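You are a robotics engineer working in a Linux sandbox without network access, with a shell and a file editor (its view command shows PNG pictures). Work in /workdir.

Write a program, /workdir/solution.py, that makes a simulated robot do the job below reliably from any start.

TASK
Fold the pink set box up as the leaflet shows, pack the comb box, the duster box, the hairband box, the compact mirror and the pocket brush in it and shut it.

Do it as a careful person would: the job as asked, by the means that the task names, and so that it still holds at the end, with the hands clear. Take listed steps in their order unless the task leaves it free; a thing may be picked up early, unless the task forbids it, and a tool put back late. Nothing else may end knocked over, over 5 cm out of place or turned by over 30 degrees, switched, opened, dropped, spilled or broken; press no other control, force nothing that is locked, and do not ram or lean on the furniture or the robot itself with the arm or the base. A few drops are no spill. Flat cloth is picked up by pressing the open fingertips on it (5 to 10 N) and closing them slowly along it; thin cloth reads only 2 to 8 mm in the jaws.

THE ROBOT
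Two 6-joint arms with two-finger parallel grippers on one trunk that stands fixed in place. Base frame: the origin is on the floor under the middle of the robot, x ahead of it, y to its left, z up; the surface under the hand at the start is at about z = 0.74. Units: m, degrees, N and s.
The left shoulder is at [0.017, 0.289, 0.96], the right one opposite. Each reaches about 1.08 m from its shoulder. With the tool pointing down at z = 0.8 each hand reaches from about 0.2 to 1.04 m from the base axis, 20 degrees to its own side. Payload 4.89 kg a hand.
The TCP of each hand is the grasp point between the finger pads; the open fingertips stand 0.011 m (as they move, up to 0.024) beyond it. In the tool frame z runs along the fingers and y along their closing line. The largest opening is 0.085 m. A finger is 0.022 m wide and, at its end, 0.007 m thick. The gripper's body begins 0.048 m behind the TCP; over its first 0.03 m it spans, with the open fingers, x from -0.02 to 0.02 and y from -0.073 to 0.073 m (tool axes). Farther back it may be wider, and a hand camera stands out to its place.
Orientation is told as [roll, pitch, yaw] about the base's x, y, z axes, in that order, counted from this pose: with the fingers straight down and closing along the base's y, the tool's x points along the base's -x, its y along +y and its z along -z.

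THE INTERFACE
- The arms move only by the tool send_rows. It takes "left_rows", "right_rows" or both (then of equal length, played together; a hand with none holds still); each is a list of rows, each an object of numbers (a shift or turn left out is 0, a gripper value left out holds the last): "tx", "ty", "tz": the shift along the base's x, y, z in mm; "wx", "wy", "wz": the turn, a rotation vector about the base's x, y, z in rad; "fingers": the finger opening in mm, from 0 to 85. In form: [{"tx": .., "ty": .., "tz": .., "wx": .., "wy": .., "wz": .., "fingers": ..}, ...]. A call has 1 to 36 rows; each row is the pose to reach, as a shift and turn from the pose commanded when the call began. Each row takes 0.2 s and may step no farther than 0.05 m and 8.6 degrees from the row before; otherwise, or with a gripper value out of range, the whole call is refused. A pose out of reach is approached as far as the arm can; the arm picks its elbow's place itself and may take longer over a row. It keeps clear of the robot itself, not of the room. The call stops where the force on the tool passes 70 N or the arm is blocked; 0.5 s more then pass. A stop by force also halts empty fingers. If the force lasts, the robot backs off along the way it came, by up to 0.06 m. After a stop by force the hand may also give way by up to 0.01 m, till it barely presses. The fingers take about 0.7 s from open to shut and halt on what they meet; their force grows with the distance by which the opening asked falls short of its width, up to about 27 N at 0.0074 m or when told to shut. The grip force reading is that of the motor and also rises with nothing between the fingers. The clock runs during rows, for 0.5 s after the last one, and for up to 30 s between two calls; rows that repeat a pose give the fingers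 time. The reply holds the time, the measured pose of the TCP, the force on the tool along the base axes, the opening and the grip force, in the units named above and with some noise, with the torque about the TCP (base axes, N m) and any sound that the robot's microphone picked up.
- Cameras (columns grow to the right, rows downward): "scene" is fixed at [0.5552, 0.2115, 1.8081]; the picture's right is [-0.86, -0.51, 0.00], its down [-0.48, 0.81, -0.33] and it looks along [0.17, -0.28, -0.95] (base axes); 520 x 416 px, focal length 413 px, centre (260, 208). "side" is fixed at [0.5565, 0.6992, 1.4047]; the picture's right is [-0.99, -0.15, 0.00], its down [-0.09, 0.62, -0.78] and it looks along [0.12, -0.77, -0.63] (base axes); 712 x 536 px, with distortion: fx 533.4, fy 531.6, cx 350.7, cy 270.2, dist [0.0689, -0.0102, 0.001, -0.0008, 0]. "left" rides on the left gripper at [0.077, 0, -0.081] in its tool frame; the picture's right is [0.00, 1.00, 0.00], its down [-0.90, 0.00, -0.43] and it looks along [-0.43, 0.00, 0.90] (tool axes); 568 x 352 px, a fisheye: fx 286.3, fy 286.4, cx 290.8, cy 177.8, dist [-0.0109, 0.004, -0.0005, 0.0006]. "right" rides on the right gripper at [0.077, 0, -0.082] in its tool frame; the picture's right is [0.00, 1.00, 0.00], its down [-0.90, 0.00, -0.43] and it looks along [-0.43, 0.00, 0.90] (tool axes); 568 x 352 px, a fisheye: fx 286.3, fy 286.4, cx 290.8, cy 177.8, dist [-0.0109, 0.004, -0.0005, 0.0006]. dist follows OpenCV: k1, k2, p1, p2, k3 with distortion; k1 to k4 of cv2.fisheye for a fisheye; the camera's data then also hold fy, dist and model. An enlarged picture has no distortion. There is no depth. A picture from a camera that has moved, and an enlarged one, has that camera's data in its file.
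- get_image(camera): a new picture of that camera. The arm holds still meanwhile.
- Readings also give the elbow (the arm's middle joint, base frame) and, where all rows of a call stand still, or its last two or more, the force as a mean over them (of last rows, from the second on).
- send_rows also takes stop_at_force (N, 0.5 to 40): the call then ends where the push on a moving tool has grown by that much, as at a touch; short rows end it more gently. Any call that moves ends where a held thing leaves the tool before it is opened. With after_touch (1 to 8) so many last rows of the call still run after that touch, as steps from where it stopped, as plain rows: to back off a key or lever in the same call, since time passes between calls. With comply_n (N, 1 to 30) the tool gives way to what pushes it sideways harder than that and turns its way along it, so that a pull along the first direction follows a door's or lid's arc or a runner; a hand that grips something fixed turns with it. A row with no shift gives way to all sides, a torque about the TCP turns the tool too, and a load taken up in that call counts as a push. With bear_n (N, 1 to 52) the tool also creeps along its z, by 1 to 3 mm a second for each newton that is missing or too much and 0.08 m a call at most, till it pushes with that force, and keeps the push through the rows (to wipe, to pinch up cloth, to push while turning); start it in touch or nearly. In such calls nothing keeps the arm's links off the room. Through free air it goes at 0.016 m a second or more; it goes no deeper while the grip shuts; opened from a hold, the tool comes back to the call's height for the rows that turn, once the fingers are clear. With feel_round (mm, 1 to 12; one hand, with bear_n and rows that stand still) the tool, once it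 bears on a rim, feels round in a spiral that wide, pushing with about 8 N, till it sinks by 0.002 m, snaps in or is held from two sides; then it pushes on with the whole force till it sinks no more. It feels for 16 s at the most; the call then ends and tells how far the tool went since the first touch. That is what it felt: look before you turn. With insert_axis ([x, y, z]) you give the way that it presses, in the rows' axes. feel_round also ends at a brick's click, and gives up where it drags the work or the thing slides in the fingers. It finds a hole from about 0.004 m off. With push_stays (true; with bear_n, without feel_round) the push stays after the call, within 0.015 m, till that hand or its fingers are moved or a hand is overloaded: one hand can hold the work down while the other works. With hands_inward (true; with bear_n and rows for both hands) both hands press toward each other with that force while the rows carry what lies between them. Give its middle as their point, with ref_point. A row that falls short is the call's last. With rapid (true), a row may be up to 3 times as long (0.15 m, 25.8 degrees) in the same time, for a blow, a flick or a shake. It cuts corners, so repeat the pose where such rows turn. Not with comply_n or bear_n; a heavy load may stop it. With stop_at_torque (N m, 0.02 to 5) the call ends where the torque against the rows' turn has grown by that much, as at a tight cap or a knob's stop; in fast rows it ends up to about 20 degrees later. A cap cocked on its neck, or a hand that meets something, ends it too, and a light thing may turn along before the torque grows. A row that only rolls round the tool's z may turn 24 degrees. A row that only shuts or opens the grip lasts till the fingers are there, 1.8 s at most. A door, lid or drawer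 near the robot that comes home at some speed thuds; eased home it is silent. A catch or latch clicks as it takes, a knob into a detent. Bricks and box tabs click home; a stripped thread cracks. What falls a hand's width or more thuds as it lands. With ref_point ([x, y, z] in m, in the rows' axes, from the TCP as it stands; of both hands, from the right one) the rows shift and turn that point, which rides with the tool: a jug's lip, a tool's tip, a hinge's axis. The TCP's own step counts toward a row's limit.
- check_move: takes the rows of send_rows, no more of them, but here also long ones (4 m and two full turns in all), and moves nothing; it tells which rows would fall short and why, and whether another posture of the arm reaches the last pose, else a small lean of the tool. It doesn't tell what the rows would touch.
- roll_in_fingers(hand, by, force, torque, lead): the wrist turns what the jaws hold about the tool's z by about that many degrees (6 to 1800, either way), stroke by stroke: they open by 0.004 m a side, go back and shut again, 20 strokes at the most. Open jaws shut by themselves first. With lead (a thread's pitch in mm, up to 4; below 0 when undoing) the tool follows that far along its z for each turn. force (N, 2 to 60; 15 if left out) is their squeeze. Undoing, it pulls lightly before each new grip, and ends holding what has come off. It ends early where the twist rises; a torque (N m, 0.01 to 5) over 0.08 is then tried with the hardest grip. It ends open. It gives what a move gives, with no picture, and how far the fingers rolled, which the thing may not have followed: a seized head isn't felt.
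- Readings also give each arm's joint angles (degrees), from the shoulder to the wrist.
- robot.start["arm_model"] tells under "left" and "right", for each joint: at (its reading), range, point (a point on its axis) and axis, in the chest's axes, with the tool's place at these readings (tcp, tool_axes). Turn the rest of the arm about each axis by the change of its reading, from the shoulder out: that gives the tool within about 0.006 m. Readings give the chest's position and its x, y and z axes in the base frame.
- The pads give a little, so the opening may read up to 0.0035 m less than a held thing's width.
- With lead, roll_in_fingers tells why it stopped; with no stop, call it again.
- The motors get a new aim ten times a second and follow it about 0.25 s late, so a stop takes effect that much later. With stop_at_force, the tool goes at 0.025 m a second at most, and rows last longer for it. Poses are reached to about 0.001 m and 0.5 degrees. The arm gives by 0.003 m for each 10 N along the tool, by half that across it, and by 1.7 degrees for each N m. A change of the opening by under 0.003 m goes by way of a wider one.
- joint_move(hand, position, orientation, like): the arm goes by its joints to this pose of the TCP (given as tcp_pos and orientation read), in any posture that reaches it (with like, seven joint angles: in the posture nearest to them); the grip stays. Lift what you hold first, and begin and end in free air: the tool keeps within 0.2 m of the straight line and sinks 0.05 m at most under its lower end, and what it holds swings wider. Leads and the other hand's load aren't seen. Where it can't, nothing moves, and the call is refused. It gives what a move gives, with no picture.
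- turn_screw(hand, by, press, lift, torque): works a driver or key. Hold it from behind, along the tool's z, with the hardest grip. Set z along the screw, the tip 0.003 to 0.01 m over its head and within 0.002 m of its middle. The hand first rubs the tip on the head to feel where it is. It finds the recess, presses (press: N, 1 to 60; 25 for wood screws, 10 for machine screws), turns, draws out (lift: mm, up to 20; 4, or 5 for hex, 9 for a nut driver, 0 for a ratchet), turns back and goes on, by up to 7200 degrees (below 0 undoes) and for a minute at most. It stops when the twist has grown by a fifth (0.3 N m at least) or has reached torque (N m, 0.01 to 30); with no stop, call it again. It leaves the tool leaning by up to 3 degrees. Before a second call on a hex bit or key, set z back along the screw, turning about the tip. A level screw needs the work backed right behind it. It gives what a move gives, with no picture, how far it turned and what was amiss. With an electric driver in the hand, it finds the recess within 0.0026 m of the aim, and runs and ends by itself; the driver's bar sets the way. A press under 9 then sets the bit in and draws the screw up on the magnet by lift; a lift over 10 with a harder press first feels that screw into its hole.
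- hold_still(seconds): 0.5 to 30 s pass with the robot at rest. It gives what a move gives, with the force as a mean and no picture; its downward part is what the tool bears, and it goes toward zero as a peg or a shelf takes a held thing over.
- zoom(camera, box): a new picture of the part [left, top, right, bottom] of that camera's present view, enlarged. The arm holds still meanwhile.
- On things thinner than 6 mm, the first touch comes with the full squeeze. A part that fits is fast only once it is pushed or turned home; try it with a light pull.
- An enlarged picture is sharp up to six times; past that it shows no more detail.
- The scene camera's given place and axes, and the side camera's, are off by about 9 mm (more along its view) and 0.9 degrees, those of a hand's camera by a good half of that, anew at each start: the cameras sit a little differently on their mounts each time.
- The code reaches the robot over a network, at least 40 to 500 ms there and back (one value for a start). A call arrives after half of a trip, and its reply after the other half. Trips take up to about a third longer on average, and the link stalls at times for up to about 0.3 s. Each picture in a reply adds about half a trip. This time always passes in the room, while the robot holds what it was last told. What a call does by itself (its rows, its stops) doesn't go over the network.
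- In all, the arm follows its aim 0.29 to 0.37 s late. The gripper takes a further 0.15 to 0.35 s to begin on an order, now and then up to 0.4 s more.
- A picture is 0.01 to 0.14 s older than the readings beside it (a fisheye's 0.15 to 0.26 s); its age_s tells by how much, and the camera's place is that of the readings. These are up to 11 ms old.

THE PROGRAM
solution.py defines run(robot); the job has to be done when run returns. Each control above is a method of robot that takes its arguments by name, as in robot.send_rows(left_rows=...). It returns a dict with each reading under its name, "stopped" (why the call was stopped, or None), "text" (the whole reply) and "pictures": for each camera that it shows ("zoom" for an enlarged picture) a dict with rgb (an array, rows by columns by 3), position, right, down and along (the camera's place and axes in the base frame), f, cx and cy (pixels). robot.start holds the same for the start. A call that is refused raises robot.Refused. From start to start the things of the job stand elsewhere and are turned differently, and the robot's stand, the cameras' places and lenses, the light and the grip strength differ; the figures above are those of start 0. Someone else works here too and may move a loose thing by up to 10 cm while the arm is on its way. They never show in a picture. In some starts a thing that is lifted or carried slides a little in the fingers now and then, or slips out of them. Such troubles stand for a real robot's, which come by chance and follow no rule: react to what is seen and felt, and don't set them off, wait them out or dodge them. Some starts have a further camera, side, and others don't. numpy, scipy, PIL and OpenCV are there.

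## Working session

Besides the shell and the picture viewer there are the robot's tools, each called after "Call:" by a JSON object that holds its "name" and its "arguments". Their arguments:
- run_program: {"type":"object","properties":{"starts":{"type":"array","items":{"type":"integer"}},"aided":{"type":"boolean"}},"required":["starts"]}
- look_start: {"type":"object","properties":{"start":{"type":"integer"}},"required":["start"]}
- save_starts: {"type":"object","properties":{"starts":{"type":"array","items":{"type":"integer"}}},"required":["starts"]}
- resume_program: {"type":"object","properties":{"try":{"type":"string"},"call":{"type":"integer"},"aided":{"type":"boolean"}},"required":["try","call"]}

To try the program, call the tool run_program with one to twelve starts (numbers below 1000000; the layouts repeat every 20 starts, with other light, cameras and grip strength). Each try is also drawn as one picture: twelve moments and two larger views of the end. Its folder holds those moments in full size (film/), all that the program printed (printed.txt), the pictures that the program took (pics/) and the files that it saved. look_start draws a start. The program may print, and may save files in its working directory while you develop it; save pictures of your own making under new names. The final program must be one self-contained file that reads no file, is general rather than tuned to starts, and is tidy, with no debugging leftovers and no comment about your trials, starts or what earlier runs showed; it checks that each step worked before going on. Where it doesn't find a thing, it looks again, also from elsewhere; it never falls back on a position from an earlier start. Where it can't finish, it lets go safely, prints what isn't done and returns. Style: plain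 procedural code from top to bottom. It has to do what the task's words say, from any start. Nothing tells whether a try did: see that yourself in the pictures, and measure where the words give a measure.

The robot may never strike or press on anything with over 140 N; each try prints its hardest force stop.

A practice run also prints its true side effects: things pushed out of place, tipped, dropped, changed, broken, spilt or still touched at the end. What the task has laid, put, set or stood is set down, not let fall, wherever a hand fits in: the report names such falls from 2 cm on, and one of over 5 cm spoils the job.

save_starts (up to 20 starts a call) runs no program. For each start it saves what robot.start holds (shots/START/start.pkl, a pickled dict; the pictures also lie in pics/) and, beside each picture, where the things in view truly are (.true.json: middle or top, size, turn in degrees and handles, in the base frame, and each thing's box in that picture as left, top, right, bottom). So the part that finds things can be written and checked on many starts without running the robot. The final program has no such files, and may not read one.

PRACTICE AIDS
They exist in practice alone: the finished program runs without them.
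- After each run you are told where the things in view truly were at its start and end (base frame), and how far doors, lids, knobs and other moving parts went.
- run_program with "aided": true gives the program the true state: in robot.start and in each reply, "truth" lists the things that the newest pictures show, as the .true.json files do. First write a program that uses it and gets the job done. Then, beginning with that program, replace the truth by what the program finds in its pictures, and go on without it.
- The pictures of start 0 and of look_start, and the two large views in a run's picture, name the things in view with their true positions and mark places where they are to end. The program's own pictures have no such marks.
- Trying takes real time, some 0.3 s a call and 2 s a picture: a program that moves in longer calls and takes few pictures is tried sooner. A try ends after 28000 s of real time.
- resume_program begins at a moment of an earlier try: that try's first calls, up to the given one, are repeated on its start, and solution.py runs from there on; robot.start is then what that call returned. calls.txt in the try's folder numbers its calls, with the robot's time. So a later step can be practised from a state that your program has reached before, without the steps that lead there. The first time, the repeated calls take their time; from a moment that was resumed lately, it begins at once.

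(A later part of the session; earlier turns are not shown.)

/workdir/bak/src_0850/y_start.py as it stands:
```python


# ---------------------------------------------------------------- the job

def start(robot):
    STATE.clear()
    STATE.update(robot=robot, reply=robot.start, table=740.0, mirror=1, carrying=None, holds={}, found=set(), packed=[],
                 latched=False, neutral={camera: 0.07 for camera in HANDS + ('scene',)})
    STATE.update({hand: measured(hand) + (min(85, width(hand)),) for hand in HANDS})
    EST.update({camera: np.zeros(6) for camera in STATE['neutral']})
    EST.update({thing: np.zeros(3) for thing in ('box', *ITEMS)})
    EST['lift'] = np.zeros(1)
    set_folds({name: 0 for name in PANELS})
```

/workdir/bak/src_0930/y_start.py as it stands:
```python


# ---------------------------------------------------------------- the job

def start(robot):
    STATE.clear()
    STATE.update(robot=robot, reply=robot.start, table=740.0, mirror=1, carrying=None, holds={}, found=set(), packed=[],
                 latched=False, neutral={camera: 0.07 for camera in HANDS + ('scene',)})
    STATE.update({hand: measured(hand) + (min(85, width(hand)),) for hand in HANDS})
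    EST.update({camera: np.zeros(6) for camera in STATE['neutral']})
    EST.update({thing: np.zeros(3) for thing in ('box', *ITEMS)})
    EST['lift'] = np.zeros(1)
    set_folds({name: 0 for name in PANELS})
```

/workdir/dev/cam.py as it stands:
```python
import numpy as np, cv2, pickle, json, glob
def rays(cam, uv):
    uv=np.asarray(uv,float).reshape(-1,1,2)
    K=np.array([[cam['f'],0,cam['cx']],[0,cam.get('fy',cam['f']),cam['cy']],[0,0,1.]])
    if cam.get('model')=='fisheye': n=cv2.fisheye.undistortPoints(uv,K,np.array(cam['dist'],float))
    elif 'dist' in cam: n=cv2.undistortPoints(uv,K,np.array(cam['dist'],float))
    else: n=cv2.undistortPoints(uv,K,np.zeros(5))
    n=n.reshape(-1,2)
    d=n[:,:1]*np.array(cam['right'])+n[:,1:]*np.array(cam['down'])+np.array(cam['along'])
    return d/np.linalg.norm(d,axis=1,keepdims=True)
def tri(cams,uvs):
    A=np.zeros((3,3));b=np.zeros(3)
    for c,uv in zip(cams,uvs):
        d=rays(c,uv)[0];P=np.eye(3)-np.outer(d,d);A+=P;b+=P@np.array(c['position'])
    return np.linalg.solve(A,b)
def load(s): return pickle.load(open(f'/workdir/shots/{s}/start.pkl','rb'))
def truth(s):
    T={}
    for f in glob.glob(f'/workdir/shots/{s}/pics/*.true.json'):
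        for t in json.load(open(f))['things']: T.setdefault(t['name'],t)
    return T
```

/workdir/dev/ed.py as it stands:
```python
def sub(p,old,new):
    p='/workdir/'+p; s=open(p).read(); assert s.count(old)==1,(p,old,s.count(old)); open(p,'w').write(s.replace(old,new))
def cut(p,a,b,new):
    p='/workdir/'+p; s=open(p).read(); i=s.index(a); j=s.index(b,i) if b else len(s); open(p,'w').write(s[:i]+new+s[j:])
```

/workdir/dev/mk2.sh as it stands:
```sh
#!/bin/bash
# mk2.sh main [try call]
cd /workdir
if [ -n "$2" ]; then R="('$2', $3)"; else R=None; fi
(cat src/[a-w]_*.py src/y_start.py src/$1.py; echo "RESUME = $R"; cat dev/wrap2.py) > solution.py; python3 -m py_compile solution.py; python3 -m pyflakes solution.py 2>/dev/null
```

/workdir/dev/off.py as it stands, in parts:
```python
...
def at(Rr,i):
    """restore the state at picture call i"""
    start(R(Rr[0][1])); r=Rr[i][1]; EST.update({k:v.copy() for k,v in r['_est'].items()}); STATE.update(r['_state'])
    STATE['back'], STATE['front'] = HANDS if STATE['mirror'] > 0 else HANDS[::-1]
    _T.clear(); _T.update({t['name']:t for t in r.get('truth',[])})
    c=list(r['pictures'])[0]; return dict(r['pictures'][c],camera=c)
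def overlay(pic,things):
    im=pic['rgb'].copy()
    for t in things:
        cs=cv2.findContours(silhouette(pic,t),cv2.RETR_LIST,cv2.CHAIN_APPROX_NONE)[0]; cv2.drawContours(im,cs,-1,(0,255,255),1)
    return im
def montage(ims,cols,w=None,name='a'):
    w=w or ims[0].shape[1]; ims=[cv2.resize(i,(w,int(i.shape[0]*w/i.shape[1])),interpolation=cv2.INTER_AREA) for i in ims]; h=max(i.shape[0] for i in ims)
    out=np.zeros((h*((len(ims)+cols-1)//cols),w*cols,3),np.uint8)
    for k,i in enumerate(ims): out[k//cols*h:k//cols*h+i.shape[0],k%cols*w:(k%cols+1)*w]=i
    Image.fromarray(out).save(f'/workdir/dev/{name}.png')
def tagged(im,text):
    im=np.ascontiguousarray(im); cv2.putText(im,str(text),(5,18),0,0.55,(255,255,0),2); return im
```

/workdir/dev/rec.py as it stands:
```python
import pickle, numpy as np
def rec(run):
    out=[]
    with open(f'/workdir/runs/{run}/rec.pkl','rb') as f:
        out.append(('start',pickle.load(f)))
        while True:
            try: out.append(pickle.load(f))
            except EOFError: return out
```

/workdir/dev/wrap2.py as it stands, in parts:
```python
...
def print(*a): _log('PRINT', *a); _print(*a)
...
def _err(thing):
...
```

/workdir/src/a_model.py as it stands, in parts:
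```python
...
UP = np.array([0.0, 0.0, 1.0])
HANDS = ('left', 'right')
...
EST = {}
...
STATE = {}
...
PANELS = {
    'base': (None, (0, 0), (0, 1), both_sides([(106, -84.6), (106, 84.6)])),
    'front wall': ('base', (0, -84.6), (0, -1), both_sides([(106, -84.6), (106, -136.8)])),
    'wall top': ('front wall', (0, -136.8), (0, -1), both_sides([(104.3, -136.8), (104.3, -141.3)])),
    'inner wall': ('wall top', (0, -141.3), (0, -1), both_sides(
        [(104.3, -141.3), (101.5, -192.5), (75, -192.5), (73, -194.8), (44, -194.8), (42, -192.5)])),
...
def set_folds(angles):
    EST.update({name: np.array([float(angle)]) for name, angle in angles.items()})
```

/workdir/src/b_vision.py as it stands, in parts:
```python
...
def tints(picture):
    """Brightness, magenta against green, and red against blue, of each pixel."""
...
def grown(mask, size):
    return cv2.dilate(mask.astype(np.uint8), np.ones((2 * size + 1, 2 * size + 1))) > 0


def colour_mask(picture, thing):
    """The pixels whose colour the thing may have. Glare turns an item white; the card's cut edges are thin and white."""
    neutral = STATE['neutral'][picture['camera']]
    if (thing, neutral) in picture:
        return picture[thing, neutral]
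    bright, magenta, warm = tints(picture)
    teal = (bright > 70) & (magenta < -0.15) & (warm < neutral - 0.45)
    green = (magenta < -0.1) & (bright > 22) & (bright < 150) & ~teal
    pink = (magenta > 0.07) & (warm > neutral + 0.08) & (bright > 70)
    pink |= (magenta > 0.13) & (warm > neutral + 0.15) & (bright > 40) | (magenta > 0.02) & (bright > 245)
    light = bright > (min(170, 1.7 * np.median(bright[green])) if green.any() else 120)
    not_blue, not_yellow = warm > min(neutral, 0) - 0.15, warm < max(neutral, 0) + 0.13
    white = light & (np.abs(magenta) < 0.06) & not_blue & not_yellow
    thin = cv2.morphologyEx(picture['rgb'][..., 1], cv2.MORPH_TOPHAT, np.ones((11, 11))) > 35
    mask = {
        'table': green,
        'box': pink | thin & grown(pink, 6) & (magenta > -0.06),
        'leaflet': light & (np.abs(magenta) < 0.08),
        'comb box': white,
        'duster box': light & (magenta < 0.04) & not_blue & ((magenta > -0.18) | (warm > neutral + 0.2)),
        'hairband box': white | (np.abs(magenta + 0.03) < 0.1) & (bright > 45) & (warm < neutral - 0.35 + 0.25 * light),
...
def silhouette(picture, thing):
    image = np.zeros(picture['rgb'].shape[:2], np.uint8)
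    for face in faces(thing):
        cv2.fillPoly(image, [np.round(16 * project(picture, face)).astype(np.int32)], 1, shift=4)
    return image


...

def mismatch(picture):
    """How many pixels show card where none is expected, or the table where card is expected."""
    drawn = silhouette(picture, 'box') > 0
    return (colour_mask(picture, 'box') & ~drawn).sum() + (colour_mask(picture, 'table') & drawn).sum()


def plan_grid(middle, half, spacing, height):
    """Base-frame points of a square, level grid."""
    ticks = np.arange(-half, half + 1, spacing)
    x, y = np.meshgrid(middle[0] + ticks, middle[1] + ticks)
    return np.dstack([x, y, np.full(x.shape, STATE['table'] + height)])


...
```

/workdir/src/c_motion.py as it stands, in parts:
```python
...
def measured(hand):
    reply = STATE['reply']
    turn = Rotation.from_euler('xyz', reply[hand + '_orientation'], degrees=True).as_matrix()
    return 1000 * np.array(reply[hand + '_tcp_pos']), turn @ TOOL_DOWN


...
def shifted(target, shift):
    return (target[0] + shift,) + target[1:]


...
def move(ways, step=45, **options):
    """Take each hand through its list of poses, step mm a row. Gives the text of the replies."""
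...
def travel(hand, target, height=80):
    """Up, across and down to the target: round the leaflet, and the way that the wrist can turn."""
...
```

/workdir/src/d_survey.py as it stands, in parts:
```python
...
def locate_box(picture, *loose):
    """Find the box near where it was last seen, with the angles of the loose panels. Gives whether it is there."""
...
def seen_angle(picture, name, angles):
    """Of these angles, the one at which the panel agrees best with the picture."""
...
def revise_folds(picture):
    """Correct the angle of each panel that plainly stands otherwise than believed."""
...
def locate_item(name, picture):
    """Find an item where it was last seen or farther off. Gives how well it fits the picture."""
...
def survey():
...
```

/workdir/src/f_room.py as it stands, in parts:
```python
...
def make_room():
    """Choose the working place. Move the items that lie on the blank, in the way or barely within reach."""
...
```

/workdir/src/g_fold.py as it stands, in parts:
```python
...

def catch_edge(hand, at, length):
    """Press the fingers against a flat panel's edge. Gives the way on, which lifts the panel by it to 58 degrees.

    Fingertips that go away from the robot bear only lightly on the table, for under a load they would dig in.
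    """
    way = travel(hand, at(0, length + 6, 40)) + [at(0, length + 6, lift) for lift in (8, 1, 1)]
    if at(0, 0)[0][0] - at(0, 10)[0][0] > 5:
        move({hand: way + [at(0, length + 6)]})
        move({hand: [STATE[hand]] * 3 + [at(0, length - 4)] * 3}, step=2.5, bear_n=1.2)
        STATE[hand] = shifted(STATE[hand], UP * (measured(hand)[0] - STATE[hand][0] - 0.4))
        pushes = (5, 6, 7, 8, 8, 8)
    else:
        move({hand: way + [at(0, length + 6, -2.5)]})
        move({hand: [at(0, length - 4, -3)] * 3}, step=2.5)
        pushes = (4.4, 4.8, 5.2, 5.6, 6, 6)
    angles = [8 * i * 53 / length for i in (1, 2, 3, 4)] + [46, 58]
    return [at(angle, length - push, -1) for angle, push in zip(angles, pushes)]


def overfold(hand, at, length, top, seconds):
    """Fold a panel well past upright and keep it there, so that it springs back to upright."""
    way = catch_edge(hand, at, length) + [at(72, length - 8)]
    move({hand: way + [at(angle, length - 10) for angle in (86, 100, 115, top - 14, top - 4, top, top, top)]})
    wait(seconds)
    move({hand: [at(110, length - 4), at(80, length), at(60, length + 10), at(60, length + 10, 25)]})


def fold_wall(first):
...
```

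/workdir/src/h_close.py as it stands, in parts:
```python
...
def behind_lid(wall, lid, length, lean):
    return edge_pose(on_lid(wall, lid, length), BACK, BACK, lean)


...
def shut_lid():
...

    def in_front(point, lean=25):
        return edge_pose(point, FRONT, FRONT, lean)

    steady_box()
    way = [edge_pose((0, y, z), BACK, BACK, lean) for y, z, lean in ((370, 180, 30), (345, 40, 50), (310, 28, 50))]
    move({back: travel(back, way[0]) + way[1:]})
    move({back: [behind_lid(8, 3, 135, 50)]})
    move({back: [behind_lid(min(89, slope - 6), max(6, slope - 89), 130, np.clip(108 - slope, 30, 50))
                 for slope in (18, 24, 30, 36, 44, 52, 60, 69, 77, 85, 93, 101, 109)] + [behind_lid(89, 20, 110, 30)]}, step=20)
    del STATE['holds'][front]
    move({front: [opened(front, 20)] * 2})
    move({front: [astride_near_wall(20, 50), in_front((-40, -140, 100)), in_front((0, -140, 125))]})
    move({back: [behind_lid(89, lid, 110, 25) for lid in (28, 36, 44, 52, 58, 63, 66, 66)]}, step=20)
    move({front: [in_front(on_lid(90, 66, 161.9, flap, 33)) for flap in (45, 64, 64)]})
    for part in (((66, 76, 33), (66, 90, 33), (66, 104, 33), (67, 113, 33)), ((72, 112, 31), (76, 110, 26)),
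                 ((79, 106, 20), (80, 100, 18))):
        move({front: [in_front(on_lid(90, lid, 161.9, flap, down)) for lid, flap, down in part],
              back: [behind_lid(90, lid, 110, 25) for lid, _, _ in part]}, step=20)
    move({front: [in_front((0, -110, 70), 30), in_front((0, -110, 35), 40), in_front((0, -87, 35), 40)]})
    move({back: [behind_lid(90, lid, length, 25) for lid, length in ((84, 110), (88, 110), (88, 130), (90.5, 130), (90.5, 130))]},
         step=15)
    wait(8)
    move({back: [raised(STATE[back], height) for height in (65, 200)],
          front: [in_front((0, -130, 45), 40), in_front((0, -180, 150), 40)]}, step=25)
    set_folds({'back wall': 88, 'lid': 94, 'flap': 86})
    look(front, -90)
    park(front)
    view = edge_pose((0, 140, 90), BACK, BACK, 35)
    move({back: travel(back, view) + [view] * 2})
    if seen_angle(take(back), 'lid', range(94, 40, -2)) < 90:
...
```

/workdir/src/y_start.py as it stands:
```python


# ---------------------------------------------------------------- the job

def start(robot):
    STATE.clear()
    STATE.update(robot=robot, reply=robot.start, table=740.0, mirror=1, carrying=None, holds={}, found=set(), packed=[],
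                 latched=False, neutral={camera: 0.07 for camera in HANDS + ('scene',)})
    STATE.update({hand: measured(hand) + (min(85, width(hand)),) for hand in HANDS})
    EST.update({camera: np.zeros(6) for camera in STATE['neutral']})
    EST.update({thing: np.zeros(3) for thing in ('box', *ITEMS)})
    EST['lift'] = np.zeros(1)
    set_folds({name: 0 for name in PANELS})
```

```bash
cd /workdir; cat > /tmp/t.py <<'EOF'
exec(open('/workdir/dev/off.py').read())
Rr=rec('043_start174'); ims=[]
for i,things in ((120,['box']),(159,['comb box'])):
    pic=at(Rr,i); ims.append(tagged(overlay(pic,things),i))
    m=np.dstack([colour_mask(pic,'box'),colour_mask(pic,'table'),colour_mask(pic,'comb box')]).astype(np.uint8)*255
    ims.append(m)
    if i==120:
        locate_box(pic)
        for a in range(0,111,10):
            set_folds({'near wing':a}); print(a,mismatch(pic),end='; ')
montage(ims,2)
EOF
python3 /tmp/t.py
```

```text
0 7164; 10 7165; 20 7171; 30 7182; 40 7191; 50 7201; 60 7209; 70 7220; 80 7232; 90 7198; 100 7908; 110 8589; 
```

View /workdir/dev/a.png

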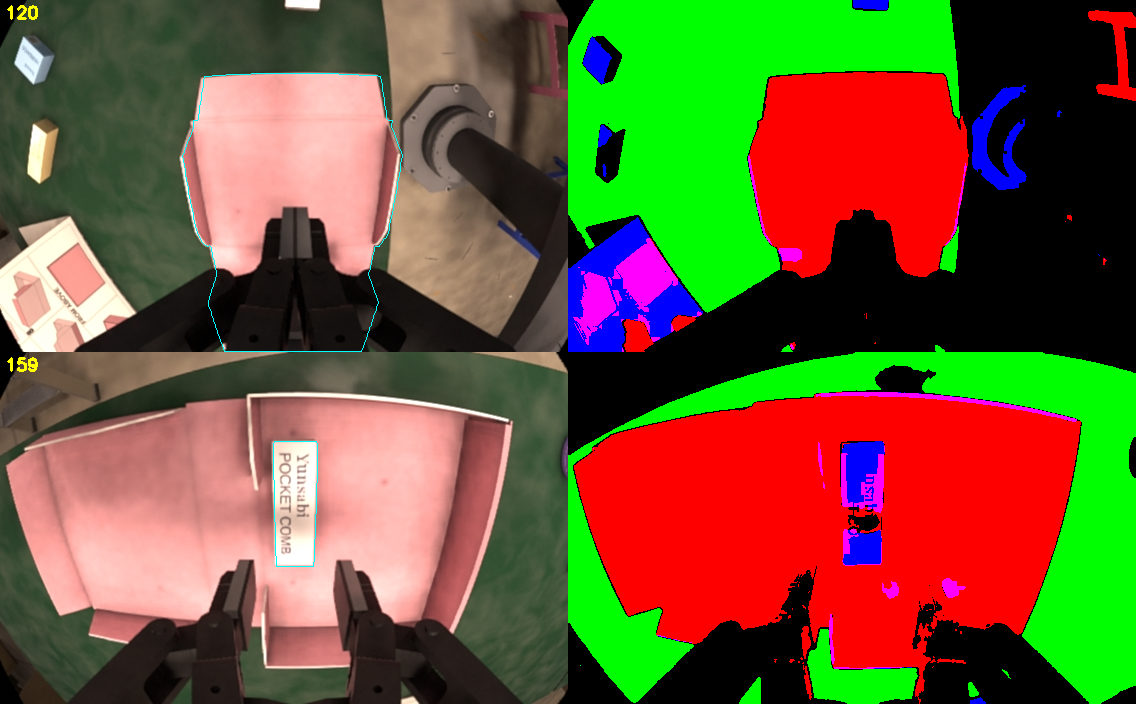

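```bash
cd /workdir; cat > /tmp/t.py <<'EOF'
exec(open('/workdir/dev/off.py').read())
Rr=rec('043_start174')
pic=at(Rr,159); b,m,w=tints(pic)
np.set_printoptions(precision=2,suppress=True,linewidth=200)
print('neutral',STATE['neutral'])
for y in range(100,215,12): print(y,b[y,[278,284,300,312,325]],m[y,[278,284,300,312,325]],w[y,[278,284,300,312,325]])
pic=at(Rr,120); b,m,w=tints(pic)
for p in ((200,430),(260,420),(240,292),(280,270),(300,200)): print(p,b[p],m[p],w[p])
EOF
python3 /tmp/t.py; grep -h -A2 "set_down pic" runs/04[23]_start*/log.txt | grep -v search | grep -o "> [a-z ]* sup=[0-9.]*" | sort | awk '{k=$2$3; a[k]=a[k]" "substr($4,5)} END{for(k in a) print k, a[k]}'; nproc
```

```text
neutral {'left': np.float32(0.1119373), 'right': np.float32(0.098027244), 'scene': np.float32(0.114188686)}
100 [251.01 235.89 254.87 254.77 246.07] [ 0.02  0.02 -0.04 -0.01  0.21] [0.22 0.2  0.08 0.02 0.5 ]
112 [254.13 192.16 247.16 254.99 254.57] [-0.01  0.04 -0.01 -0.    0.19] [0.15 0.22 0.08 0.   0.47]
124 [254.34 223.35 220.12 254.89 251.67] [-0.03  0.02  0.02 -0.    0.2 ] [0.08 0.16 0.11 0.   0.49]
136 [254.86 202.22 237.2  254.94 250.17] [-0.03  0.06  0.03 -0.    0.21] [0.06 0.2  0.13 0.01 0.49]
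148 [253.06 242.12 204.81 254.99 233.84] [-0.03 -0.01  0.03 -0.03  0.22] [0.12 0.14 0.22 0.07 0.5 ]
160 [232.85 234.85 200.92 254.63 213.94] [0.03 0.03 0.04 0.02 0.23] [0.25 0.25 0.24 0.22 0.52]
172 [240.01 223.52 228.28 246.89 226.98] [0.03 0.03 0.03 0.04 0.22] [0.25 0.24 0.25 0.25 0.5 ]
184 [254.94 218.28 254.77 254.47 253.04] [-0.02  0.04 -0.02 -0.01  0.2 ] [0.13 0.23 0.16 0.15 0.47]
196 [254.99 221.4  254.69 254.78 254.78] [-0.01  0.05 -0.01  0.    0.14] [0.02 0.19 0.01 0.08 0.34]
208 [254.95 254.82 254.93 253.11 254.91] [-0.   -0.    0.    0.02  0.1 ] [0.   0.   0.   0.08 0.28]
(200, 430) 193.04643 -0.008945942 0.40193462
(260, 420) 192.42386 -0.014091015 0.40761375
(240, 292) 63.90692 0.027510643 0.20005035
(280, 270) 20.691755 0.061730385 0.29244423
(300, 200) 20.028793 -0.008094788 0.2763636
dusterbox  0.89 0.90 0.90 0.90 0.90 0.91 0.91 0.91 0.91 0.91 0.91 0.92 0.92 0.92 0.92 0.92 0.92 0.93 0.93 0.93 0.93 0.93 0.93 0.93 0.94 0.94 0.94 0.94 0.95 0.95 0.95 0.96 0.96 0.97 0.97
combbox  0.48 0.84 0.93 0.93 0.94 0.94 0.94 0.94 0.94 0.94 0.94 0.94 0.94 0.94 0.94 0.95 0.95 0.95 0.95 0.95 0.95 0.95 0.95 0.96 0.96 0.96 0.96 0.96 0.96 0.98
compactmirror  0.91 0.92 0.93 0.93 0.94 0.94 0.94 0.94 0.95 0.95 0.95 0.95 0.95 0.96 0.96 0.96 0.96 0.96 0.96 0.96 0.96 0.96 0.96 0.96 0.97 0.97 0.97 0.98
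pocketbrush  0.75 0.77 0.77 0.80 0.80 0.80 0.80 0.81 0.83 0.83 0.83 0.83 0.84 0.84 0.85 0.85 0.86 0.86 0.87 0.87 0.87 0.87 0.88 0.88 0.89 0.89 0.90
hairbandbox  0.84 0.85 0.86 0.86 0.86 0.86 0.86 0.86 0.86 0.86 0.86 0.86 0.87 0.87 0.87 0.87 0.87 0.87 0.87 0.88 0.88 0.88 0.89 0.89 0.95 0.95 0.97 0.97 0.97 0.97
2
```

```bash
cd /workdir; cat > /tmp/t.py <<'EOF'
exec(open('/workdir/dev/off.py').read())
import re,sys
src=open('/workdir/src/b_vision.py').read()
def mm_old(picture):
    drawn = silhouette(picture, 'box') > 0
    return (colour_mask(picture, 'box') & ~drawn).sum() + (colour_mask(picture, 'table') & drawn).sum()
def mm_new(picture):
    drawn, card = silhouette(picture, 'box') > 0, colour_mask(picture, 'box')
    bare = np.maximum(colour_mask(picture, 'table'), 0.3 * (~card & (tints(picture)[0] > 70)))
    return (card & ~drawn).sum() + bare[drawn].sum()
for d in sorted(glob.glob('/workdir/runs/04[23]_start*'))[int(sys.argv[1])::2]:
    name=d.split('/')[-1]; Rr=rec(name); last=None; out=[]
    for l in open(d+'/log.txt'):
        m=re.match(r'\[(\d+)\] (\w+) pic (left|right)',l)
        if m: last=int(m.group(1)); who=m.group(2)
        m=re.match(r'   > seen ([a-z ]+)=',l)
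        if not m: continue
        panel=m.group(1); pic=at(Rr,last)
        if who=='look': locate_box(pic)
        if 'ear' in panel: angles=(90,-12,0)
        elif panel=='back wall': set_folds({'lid':4}); angles=range(0,41,2)
        elif panel=='lid': angles=range(94,40,-2)
        else: angles=range(0,111,5)
        res=[]
        for mismatch in (mm_old,mm_new): res.append(seen_angle(pic,panel,angles))
        if res[0]!=res[1]: out.append(f'{last}:{panel} {res[0]:.0f}->{res[1]:.0f}')
    print(name,out,flush=True)
EOF
(python3 /tmp/t.py 0 > /tmp/o0 & python3 /tmp/t.py 1 > /tmp/o1; wait); cat /tmp/o0 /tmp/o1 | sort
```

```text
042_start21 []
042_start22 ['137:flap 55->60']
042_start39 []
042_start40 []
042_start44 []
042_start45 []
042_start49 []
042_start52 []
042_start53 []
042_start55 ['70:far wall 85->90']
042_start56 ['135:flap 55->60']
042_start58 []
043_start174 ['120:near wing -12->90', '137:near wing -12->90']
043_start45 []
043_start49 []
043_start52 ['137:flap 55->60']
043_start57 []
043_start58 []
043_start63 []
043_start66 []
043_start67 ['137:far wing 90->95']
043_start68 []
043_start70 []
043_start91 []
```

```bash
cd /workdir; sed -i "s/if 'ear' in panel:/if panel.endswith(' ear'):/; s/        panel=m.group(1); pic/        if m.group(1) not in ('near wall','near wing'): continue\n        panel=m.group(1); pic/" /tmp/t.py; (python3 /tmp/t.py 0 > /tmp/o0 & python3 /tmp/t.py 1 > /tmp/o1; wait); cat /tmp/o0 /tmp/o1 | sort | grep -v '\[\]'
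cat > /tmp/t2.py <<'EOF'
exec(open('/workdir/dev/off.py').read())
import re,sys
src=open('/workdir/src/b_vision.py').read()
new=src.replace("warm < max(neutral, 0) + 0.13","warm < max(neutral, 0) + (0.22 if picture['camera'] in HANDS else 0.13)"); assert new!=src
for d in sorted(glob.glob('/workdir/runs/04[23]_start*'))[int(sys.argv[1])::2]:
    name=d.split('/')[-1]; Rr=rec(name); last=None; out=[]
    for l in open(d+'/log.txt'):
        m=re.match(r'\[(\d+)\] (\w+) pic (left|right)',l)
        if m: last=int(m.group(1)); who=m.group(2)
        m=re.match(r'   > (comb box|hairband box) sup=',l)
        if not m: continue
        item=m.group(1); res=[]
        for s in (src,new):
            exec(s); pic=at(Rr,last); sup=locate_item(item,pic); res.append((sup,_err(item)))
        if abs(res[0][0]-res[1][0])>0.02: out.append(f'{last}:{item} {res[0][0]:.2f} {res[0][1]}->{res[1][0]:.2f} {res[1][1]}')
    if out: print(name,out,flush=True)
EOF
(python3 /tmp/t2.py 0 > /tmp/o0 & python3 /tmp/t2.py 1 > /tmp/o1; wait); cat /tmp/o0 /tmp/o1 | sort
```

```text
042_start45 ['46:near wall 15->10', '144:near wing 80->90']
042_start49 ['193:near wing 80->90']
042_start52 ['46:near wall 85->90']
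043_start174 ['120:near wing 0->90']
043_start45 ['129:near wing 75->90']
043_start52 ['130:near wing 85->90']
043_start63 ['40:near wall 5->0']
042_start49 ['233:hairband box 0.98 err=(0.1,0.4,-0.1)->0.00 err=(69.6,1.7,0.0)']
043_start174 ['159:comb box 0.48 err=(-23.2,0.4,-0.1)->0.95 err=(1.8,0.5,0.6)']
043_start63 ['161:comb box 0.84 err=(1.4,-0.4,-0.5)->0.95 err=(0.8,-0.2,-0.4)']
```

```bash
cd /workdir; cat > /tmp/t3.py <<'EOF'
exec(open('/workdir/dev/off.py').read())
src=open('/workdir/src/b_vision.py').read()
new=src.replace("warm < max(neutral, 0) + 0.13","warm < max(neutral, 0) + (0.22 if picture['camera'] in HANDS else 0.13)")
Rr=rec('042_start49'); ims=[]
for s in (src,new):
    exec(s); pic=at(Rr,233)
    if not ims: ims.append(overlay(pic,['hairband box']))
    ims.append(np.dstack([colour_mask(pic,'hairband box')]*3).astype(np.uint8)*255)
montage(ims,3,400)
EOF
python3 /tmp/t3.py
```

```text
(no output)
```

View /workdir/dev/a.png

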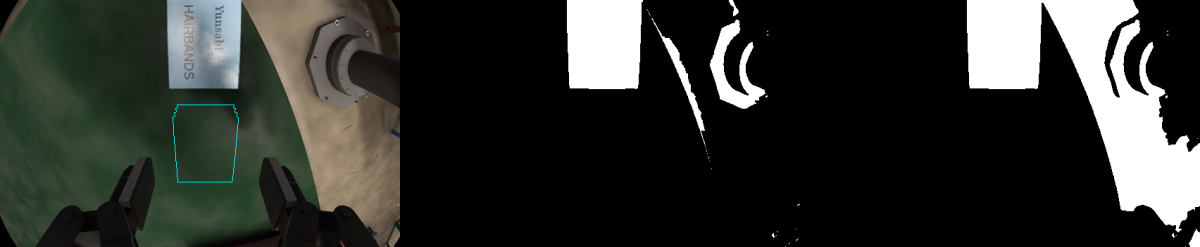

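```bash
cd /workdir; cp src/b_vision.py /tmp/b_old.py; cat > /tmp/e3.py <<'EOF'
import sys; sys.path.insert(0,'/workdir/dev')
from ed import *
sub('src/b_vision.py','''    not_blue, not_yellow = warm > min(neutral, 0) - 0.15, warm < max(neutral, 0) + 0.13
''','''    tinged = grown(pink, 25) & (picture['camera'] in HANDS)
    not_blue, not_yellow = warm > min(neutral, 0) - 0.15, warm < max(neutral, 0) + 0.13 + 0.09 * tinged
''')
sub('src/b_vision.py','''    """The pixels whose colour the thing may have. Glare turns an item white; the card's cut edges are thin and white."""
''','''    """The pixels whose colour the thing may have.

    Glare turns an item white, the card tinges what lies close to it, and its cut edges are thin and white.
    """
''')
cut('src/b_vision.py','def mismatch','def plan_grid','''def mismatch(picture):
    """How many pixels show card where none is expected, or none where it is. Only the table counts in full then."""
    drawn, card = silhouette(picture, 'box') > 0, colour_mask(picture, 'box')
    bare = np.maximum(colour_mask(picture, 'table'), 0.3 * (~card & (tints(picture)[0] > 70)))
    return (card & ~drawn).sum() + bare[drawn].sum()


''')
EOF
python3 /tmp/e3.py
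sed -i "s#^src=open.*#src=open('/tmp/b_old.py').read()#; s#^new=src.replace.*#new=open('/workdir/src/b_vision.py').read()#" /tmp/t2.py
(python3 /tmp/t2.py 0 > /tmp/o0 & python3 /tmp/t2.py 1 > /tmp/o1; wait); cat /tmp/o0 /tmp/o1 | sort
cat > /tmp/t4.py <<'EOF'
exec(open('/workdir/dev/off.py').read())
import re,sys
old=open('/tmp/b_old.py').read(); new=open('/workdir/src/b_vision.py').read()
for d in sorted(glob.glob('/workdir/runs/04[0-3]_start*'))[int(sys.argv[1])::2]:
    name=d.split('/')[-1]; L=open(d+'/log.txt').read().split('\n')
    hits=[k for k,l in enumerate(L) if '> revised' in l]
    if not hits: continue
    Rr=rec(name)
    for k in hits:
        calls=[int(re.match(r'\[(\d+)\]',l).group(1)) for l in L[:k] if 'take_scene pic' in l][-4:]
        res=[]
        for s in (old,new):
            exec(s); t=[at(Rr,i) for i in calls]
            pic=dict(t[0],camera='scene',rgb=np.vstack([np.hstack([t[0]['rgb'],t[1]['rgb']]),np.hstack([t[2]['rgb'],t[3]['rgb']])]))
            locate_box(pic); b={n:round(EST[n][0]) for n in PANELS}; revise_folds(pic); res.append({n:(b[n],round(EST[n][0])) for n in PANELS if round(EST[n][0])!=b[n]})
        print(name,calls[0],res[0], 'SAME' if res[0]==res[1] else res[1],flush=True)
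EOF
(python3 /tmp/t4.py 0 > /tmp/o0 & python3 /tmp/t4.py 1 > /tmp/o1; wait); cat /tmp/o0 /tmp/o1 | sort | cut -c1-260 | grep -v "{} SAME"; cat /tmp/o0 /tmp/o1 | wc -l
```

```text
043_start174 ['159:comb box 0.48 err=(-23.2,0.4,-0.1)->0.95 err=(1.8,0.5,0.6)']
043_start63 ['161:comb box 0.84 err=(1.4,-0.4,-0.5)->0.95 err=(0.8,-0.2,-0.4)']
042_start49 117 {'wall top': (0, 40)} SAME
042_start49 136 {'front wall': (0, 20)} SAME
042_start52 227 {'flap': (56, 40)} SAME
042_start52 247 {'flap': (40, 30)} SAME
042_start56 243 {'flap': (58, 40)} SAME
043_start174 124 {'near wing': (0, 90)} SAME
18
```

```bash
cd /workdir; cat > /tmp/e4.py <<'EOF'
import sys; sys.path.insert(0,'/workdir/dev')
from ed import *
cut('src/g_fold.py','def catch_edge','def overfold','''def catch_edge(hand, at, length):
    """Press the fingers against a flat panel's edge. Gives the way on, which lifts the panel by it to 58 degrees.

    Fingertips that go away from the robot bear only lightly on the table, for under a load they would dig in;
    they keep pushing on as they rise instead.
    """
    way = travel(hand, at(0, length + 6, 40)) + [at(0, length + 6, lift) for lift in (8, 1, 1)]
    if at(0, 0)[0][0] - at(0, 10)[0][0] > 5:
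        move({hand: way + [at(0, length + 6)]})
        move({hand: [STATE[hand]] * 3 + [at(0, length - 2.5)] * 3}, step=2.5, bear_n=1.2)
        STATE[hand] = shifted(STATE[hand], UP * (measured(hand)[0] - STATE[hand][0] - 0.4))
        rise = ((0.5, 4), (3, 5.2), (8, 6.2), (15, 7), (23, 7.6), (32, 8))
    else:
        move({hand: way + [at(0, length + 6, -2.5)]})
        move({hand: [at(0, length - 4, -3)] * 3}, step=2.5)
        rise = ((8, 4.4), (16, 4.8), (24, 5.2), (32, 5.6))
    way = [at(angle * 53 / length, length - push, -1) for angle, push in rise]
    return way + [at(angle, length - rise[-1][1] - 0.4, -1) for angle in (46, 58)]


''')
EOF
python3 /tmp/e4.py; cat > src/x_first.py <<'EOF'


def run(robot):
    start(robot)
    survey()
    make_room()
    try:
        fold_wall(True)
    except Failed as e:
        print(e)
EOF
dev/mk2.sh x_first 043_start63 33
```

```text
(no output)
```

Call:
{"name": "resume_program", "arguments": {"try": "043_start63", "call": 33, "aided": true}}

```text
start 63: the program ran to its end; ended at 99 s after 7 calls; force stops 0; side effects: travel box is still touched; picture: runs/044_start63/film.png
truly, at the start (base frame, m): pink set box middle [0.669, -0.048, 0.741], turned -8.0 degrees; comb box middle [0.845, -0.324, 0.748], turned 35.0 degrees; pink set box inside top [0.669, -0.047, 0.742], turned -8.0 degrees; duster box middle [0.56, -0.439, 0.753], turned 77.0 degrees; hairband box middle [0.687, -0.352, 0.751], turned 45.0 degrees; compact mirror middle [0.568, 0.442, 0.748], turned 123.0 degrees; pocket brush middle [0.76, 0.465, 0.752], turned -30.0 degrees; pink set box left lid wing middle [0.577, 0.188, 0.741], turned to 0.0 degrees (shut 90.0, open 0.0); pink set box left back ear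 middle [0.553, 0.079, 0.741], turned to 0.0 degrees (shut 90.0, open 0.0); pink set box lid middle [0.698, 0.167, 0.741], turned to 0.0 degrees (shut 90.0, open 0.0); pink set box back wall middle [0.684, 0.061, 0.741], turned to -0.0 degrees (shut 90.0, open 0.0); pink set box lid flap middle [0.712, 0.27, 0.741], turned to 0.0 degrees (shut 90.0, open 0.0); pink set box left side middle [0.538, -0.03, 0.741], turned to 0.0 degrees (shut 90.0, open 0.0); pink set box inner wall middle [0.646, -0.214, 0.741], turned to -0.0 degrees (shut 90.0, open 0.0); pink set box wall top middle [0.65, -0.186, 0.741], turned to -0.0 degrees (shut 90.0, open 0.0); pink set box left front ear middle [0.523, -0.141, 0.741], turned to -0.0 degrees (shut 90.0, open 0.0)
truly, at the end (base frame, m): pink set box middle [0.673, -0.048, 0.741], turned -6.0 degrees; comb box middle [0.845, -0.324, 0.748], turned 35.0 degrees; pink set box inside top [0.673, -0.047, 0.742], turned -6.0 degrees; duster box middle [0.56, -0.439, 0.753], turned 77.0 degrees; hairband box middle [0.687, -0.352, 0.751], turned 45.0 degrees; compact mirror middle [0.568, 0.442, 0.748], turned 123.0 degrees; pocket brush middle [0.76, 0.465, 0.752], turned -30.0 degrees; pink set box back wall middle [0.686, 0.062, 0.741], turned to 0.2 degrees (shut 90.0, open 0.0); pink set box left back ear middle [0.574, 0.073, 0.766], turned to -9.7 degrees (shut 90.0, open 0.0); pink set box left side middle [0.567, -0.036, 0.767], turned to 87.0 degrees (shut 90.0, open 0.0); pink set box right back ear middle [0.816, 0.047, 0.741], turned to 0.1 degrees (shut 90.0, open 0.0); pink set box lid middle [0.698, 0.168, 0.741], turned to -0.1 degrees (shut 90.0, open 0.0); pink set box right side middle [0.805, -0.063, 0.741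], turned to 0.1 degrees (shut 90.0, open 0.0); pink set box front wall middle [0.661, -0.158, 0.741], turned to -0.0 degrees (shut 90.0, open 0.0); pink set box right lid wing middle [0.82, 0.158, 0.741], turned to 0.0 degrees (shut 90.0, open 0.0); pink set box left lid wing middle [0.576, 0.186, 0.741], turned to 0.0 degrees (shut 90.0, open 0.0)
truly, parts that move: pink set box left lid wing turns from 90 (shut) to 0 (open) degrees: 0 at the start, 0 to 0 on the way, 0 at the end; pink set box left back ear turns from 90 (shut) to 0 (open) degrees: 0 at the start, -25 to 0.1 on the way, -9.7 at the end; pink set box lid turns from 90 (shut) to 0 (open) degrees: 0 at the start, -0.1 to 0 on the way, -0.1 at the end; pink set box back wall turns from 90 (shut) to 0 (open) degrees: -0 at the start, -0 to 0.2 on the way, 0.2 at the end; pink set box lid flap turns from 90 (shut) to 0 (open) degrees: 0 at the start, 0 to 0 on the way, 0 at the end; pink set box left side turns from 90 (shut) to 0 (open) degrees: 0 at the start, 0 to 148.1 on the way, 87 at the end; pink set box inner wall turns from 90 (shut) to 0 (open) degrees: -0 at the start, -0 to -0 on the way, -0 at the end; pink set box wall top turns from 90 (shut) to 0 (open) degrees: -0 at the start, -0 to -0 on the way, -0 at the end
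```

```bash
cd /workdir; ls dev/*.png | head -40; ls runs/00[1-3]*/pics | head -30
```

```text
dev/a.png
dev/b.png
runs/002_start15/pics:
000_left.json
000_left.png
000_right.json
000_right.png
000_scene.json
000_scene.png
000_side.json
000_side.png
001_zoom.json
001_zoom.png
002_zoom.json
002_zoom.png
003_zoom.json
003_zoom.png
004_zoom.json
004_zoom.png
005_zoom.json
005_zoom.png
006_zoom.json
006_zoom.png
007_zoom.json
007_zoom.png
008_zoom.json
008_zoom.png

runs/003_start1/pics:
000_left.json
000_left.png
000_right.json
```

```bash
cd /workdir; cat src/[a-w]_*.py src/y_start.py src/z_run.py > solution.py; python3 -m py_compile solution.py; python3 -m pyflakes solution.py; wc solution.py; awk 'length>125' solution.py; ls runs/001*/pics | grep png | tr '\n' ' '; python3 - <<'EOF'
import glob,cv2,numpy as np
fs=sorted(glob.glob('/workdir/runs/002_start15/pics/*zoom.png'))
ims=[cv2.resize(cv2.imread(f),(356,268)) for f in fs]
while len(ims)%4: ims.append(ims[0]*0)
cv2.imwrite('/workdir/dev/a.png',np.vstack([np.hstack(ims[i:i+4]) for i in range(0,len(ims),4)]))
EOF
```

```text
 1331  7587 58348 solution.py
                 for slope in (18, 24, 30, 36, 44, 52, 60, 69, 77, 85, 93, 101, 109)] + [behind_lid(89, 20, 110, 30)]}, step=20)
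    move({back: [behind_lid(90, lid, length, 25) for lid, length in ((84, 110), (88, 110), (88, 130), (90.5, 130), (90.5, 130))]},
python3.13: No module named pyflakes
ls: cannot access 'runs/001*/pics': No such file or directory
```

View /workdir/dev/a.png

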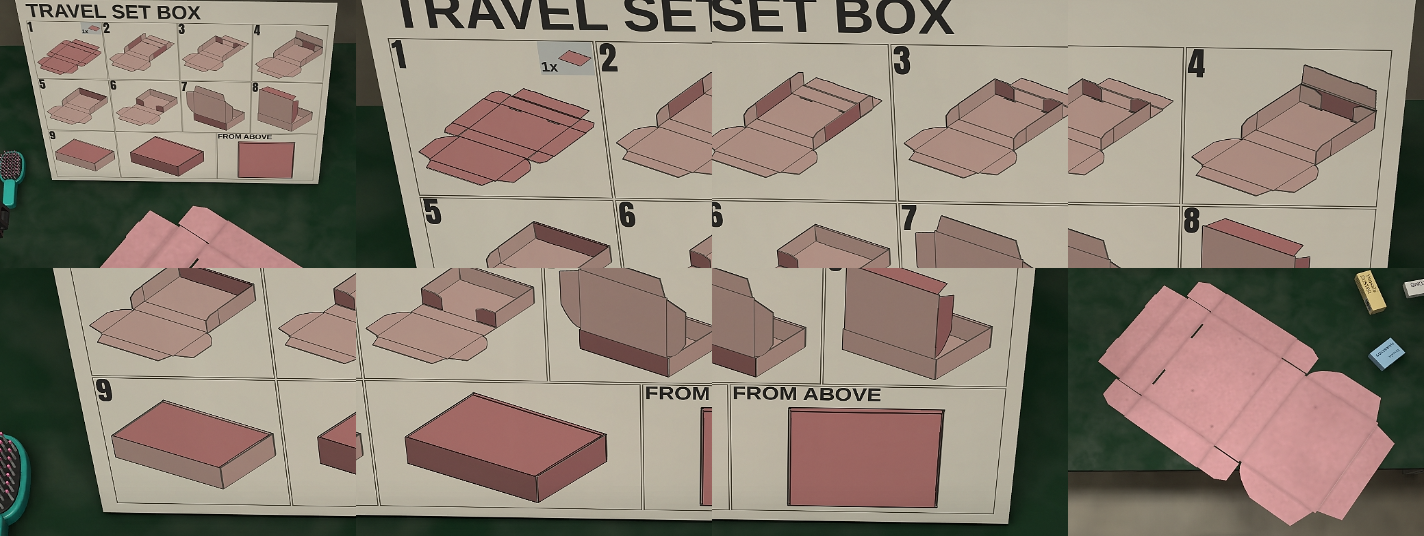

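```bash
cd /workdir; cat > /tmp/e5.py <<'EOF'
import sys; sys.path.insert(0,'/workdir/dev')
from ed import *
sub('src/h_close.py','''    move({back: [behind_lid(min(89, slope - 6), max(6, slope - 89), 130, np.clip(108 - slope, 30, 50))
                 for slope in (18, 24, 30, 36, 44, 52, 60, 69, 77, 85, 93, 101, 109)] + [behind_lid(89, 20, 110, 30)]}, step=20)
''','''    way = [behind_lid(min(89, slope - 6), max(6, slope - 89), 130, np.clip(108 - slope, 30, 50))
           for slope in (18, 24, 30, 36, 44, 52, 60, 69, 77, 85, 93, 101, 109)]
    move({back: way + [behind_lid(89, 20, 110, 30)]}, step=20)
''')
sub('src/h_close.py','''    move({back: [behind_lid(90, lid, length, 25) for lid, length in ((84, 110), (88, 110), (88, 130), (90.5, 130), (90.5, 130))]},
         step=15)
''','''    way = [behind_lid(90, lid, length, 25) for lid, length in ((84, 110), (88, 110), (88, 130), (90.5, 130))]
    move({back: way + way[-1:]}, step=15)
''')
EOF
python3 /tmp/e5.py; cat > dev/final.sh <<'EOF'
#!/bin/bash
cd /workdir
cat src/[a-w]_*.py src/y_start.py src/z_run.py > solution.py
python3 - <<'PY'
import re,ast,collections
s=open('/workdir/solution.py').read()
s=re.sub(r'\n+(# -{20,})',r'\n\n\n\1',s); s=re.sub(r'\n{4,}','\n\n\n',s); open('/workdir/solution.py','w').write(s)
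t=ast.parse(s); used=collections.Counter(n.id for n in ast.walk(t) if isinstance(n,ast.Name) and isinstance(n.ctx,ast.Load))
names=[n.name for n in t.body if isinstance(n,(ast.FunctionDef,ast.ClassDef))]+[a.asname or a.name for n in t.body if isinstance(n,(ast.Import,ast.ImportFrom)) for a in n.names]+[x.id for n in t.body if isinstance(n,ast.Assign) for tg in n.targets for x in ast.walk(tg) if isinstance(x,ast.Name)]
print('unused:',[n for n in names if not used[n]])
import builtins
defined=set(names)|set(dir(builtins))|{n.id for n in ast.walk(t) if isinstance(n,ast.Name) and isinstance(n.ctx,ast.Store)}|{n.arg for n in ast.walk(t) if isinstance(n,ast.arg)}|{n.name for n in ast.walk(t) if isinstance(n,(ast.FunctionDef,ast.ExceptHandler))}
print('undefined:',[n for n in used if n not in defined],'lines',s.count('\n'),'longest',max(map(len,s.split('\n'))))
PY
EOF
chmod +x dev/final.sh; dev/final.sh; cp -r src bak/src_1200; cp solution.py bak/solution_v1.py
```

```text
unused: ['run']
undefined: [] lines 1332 longest 125
```

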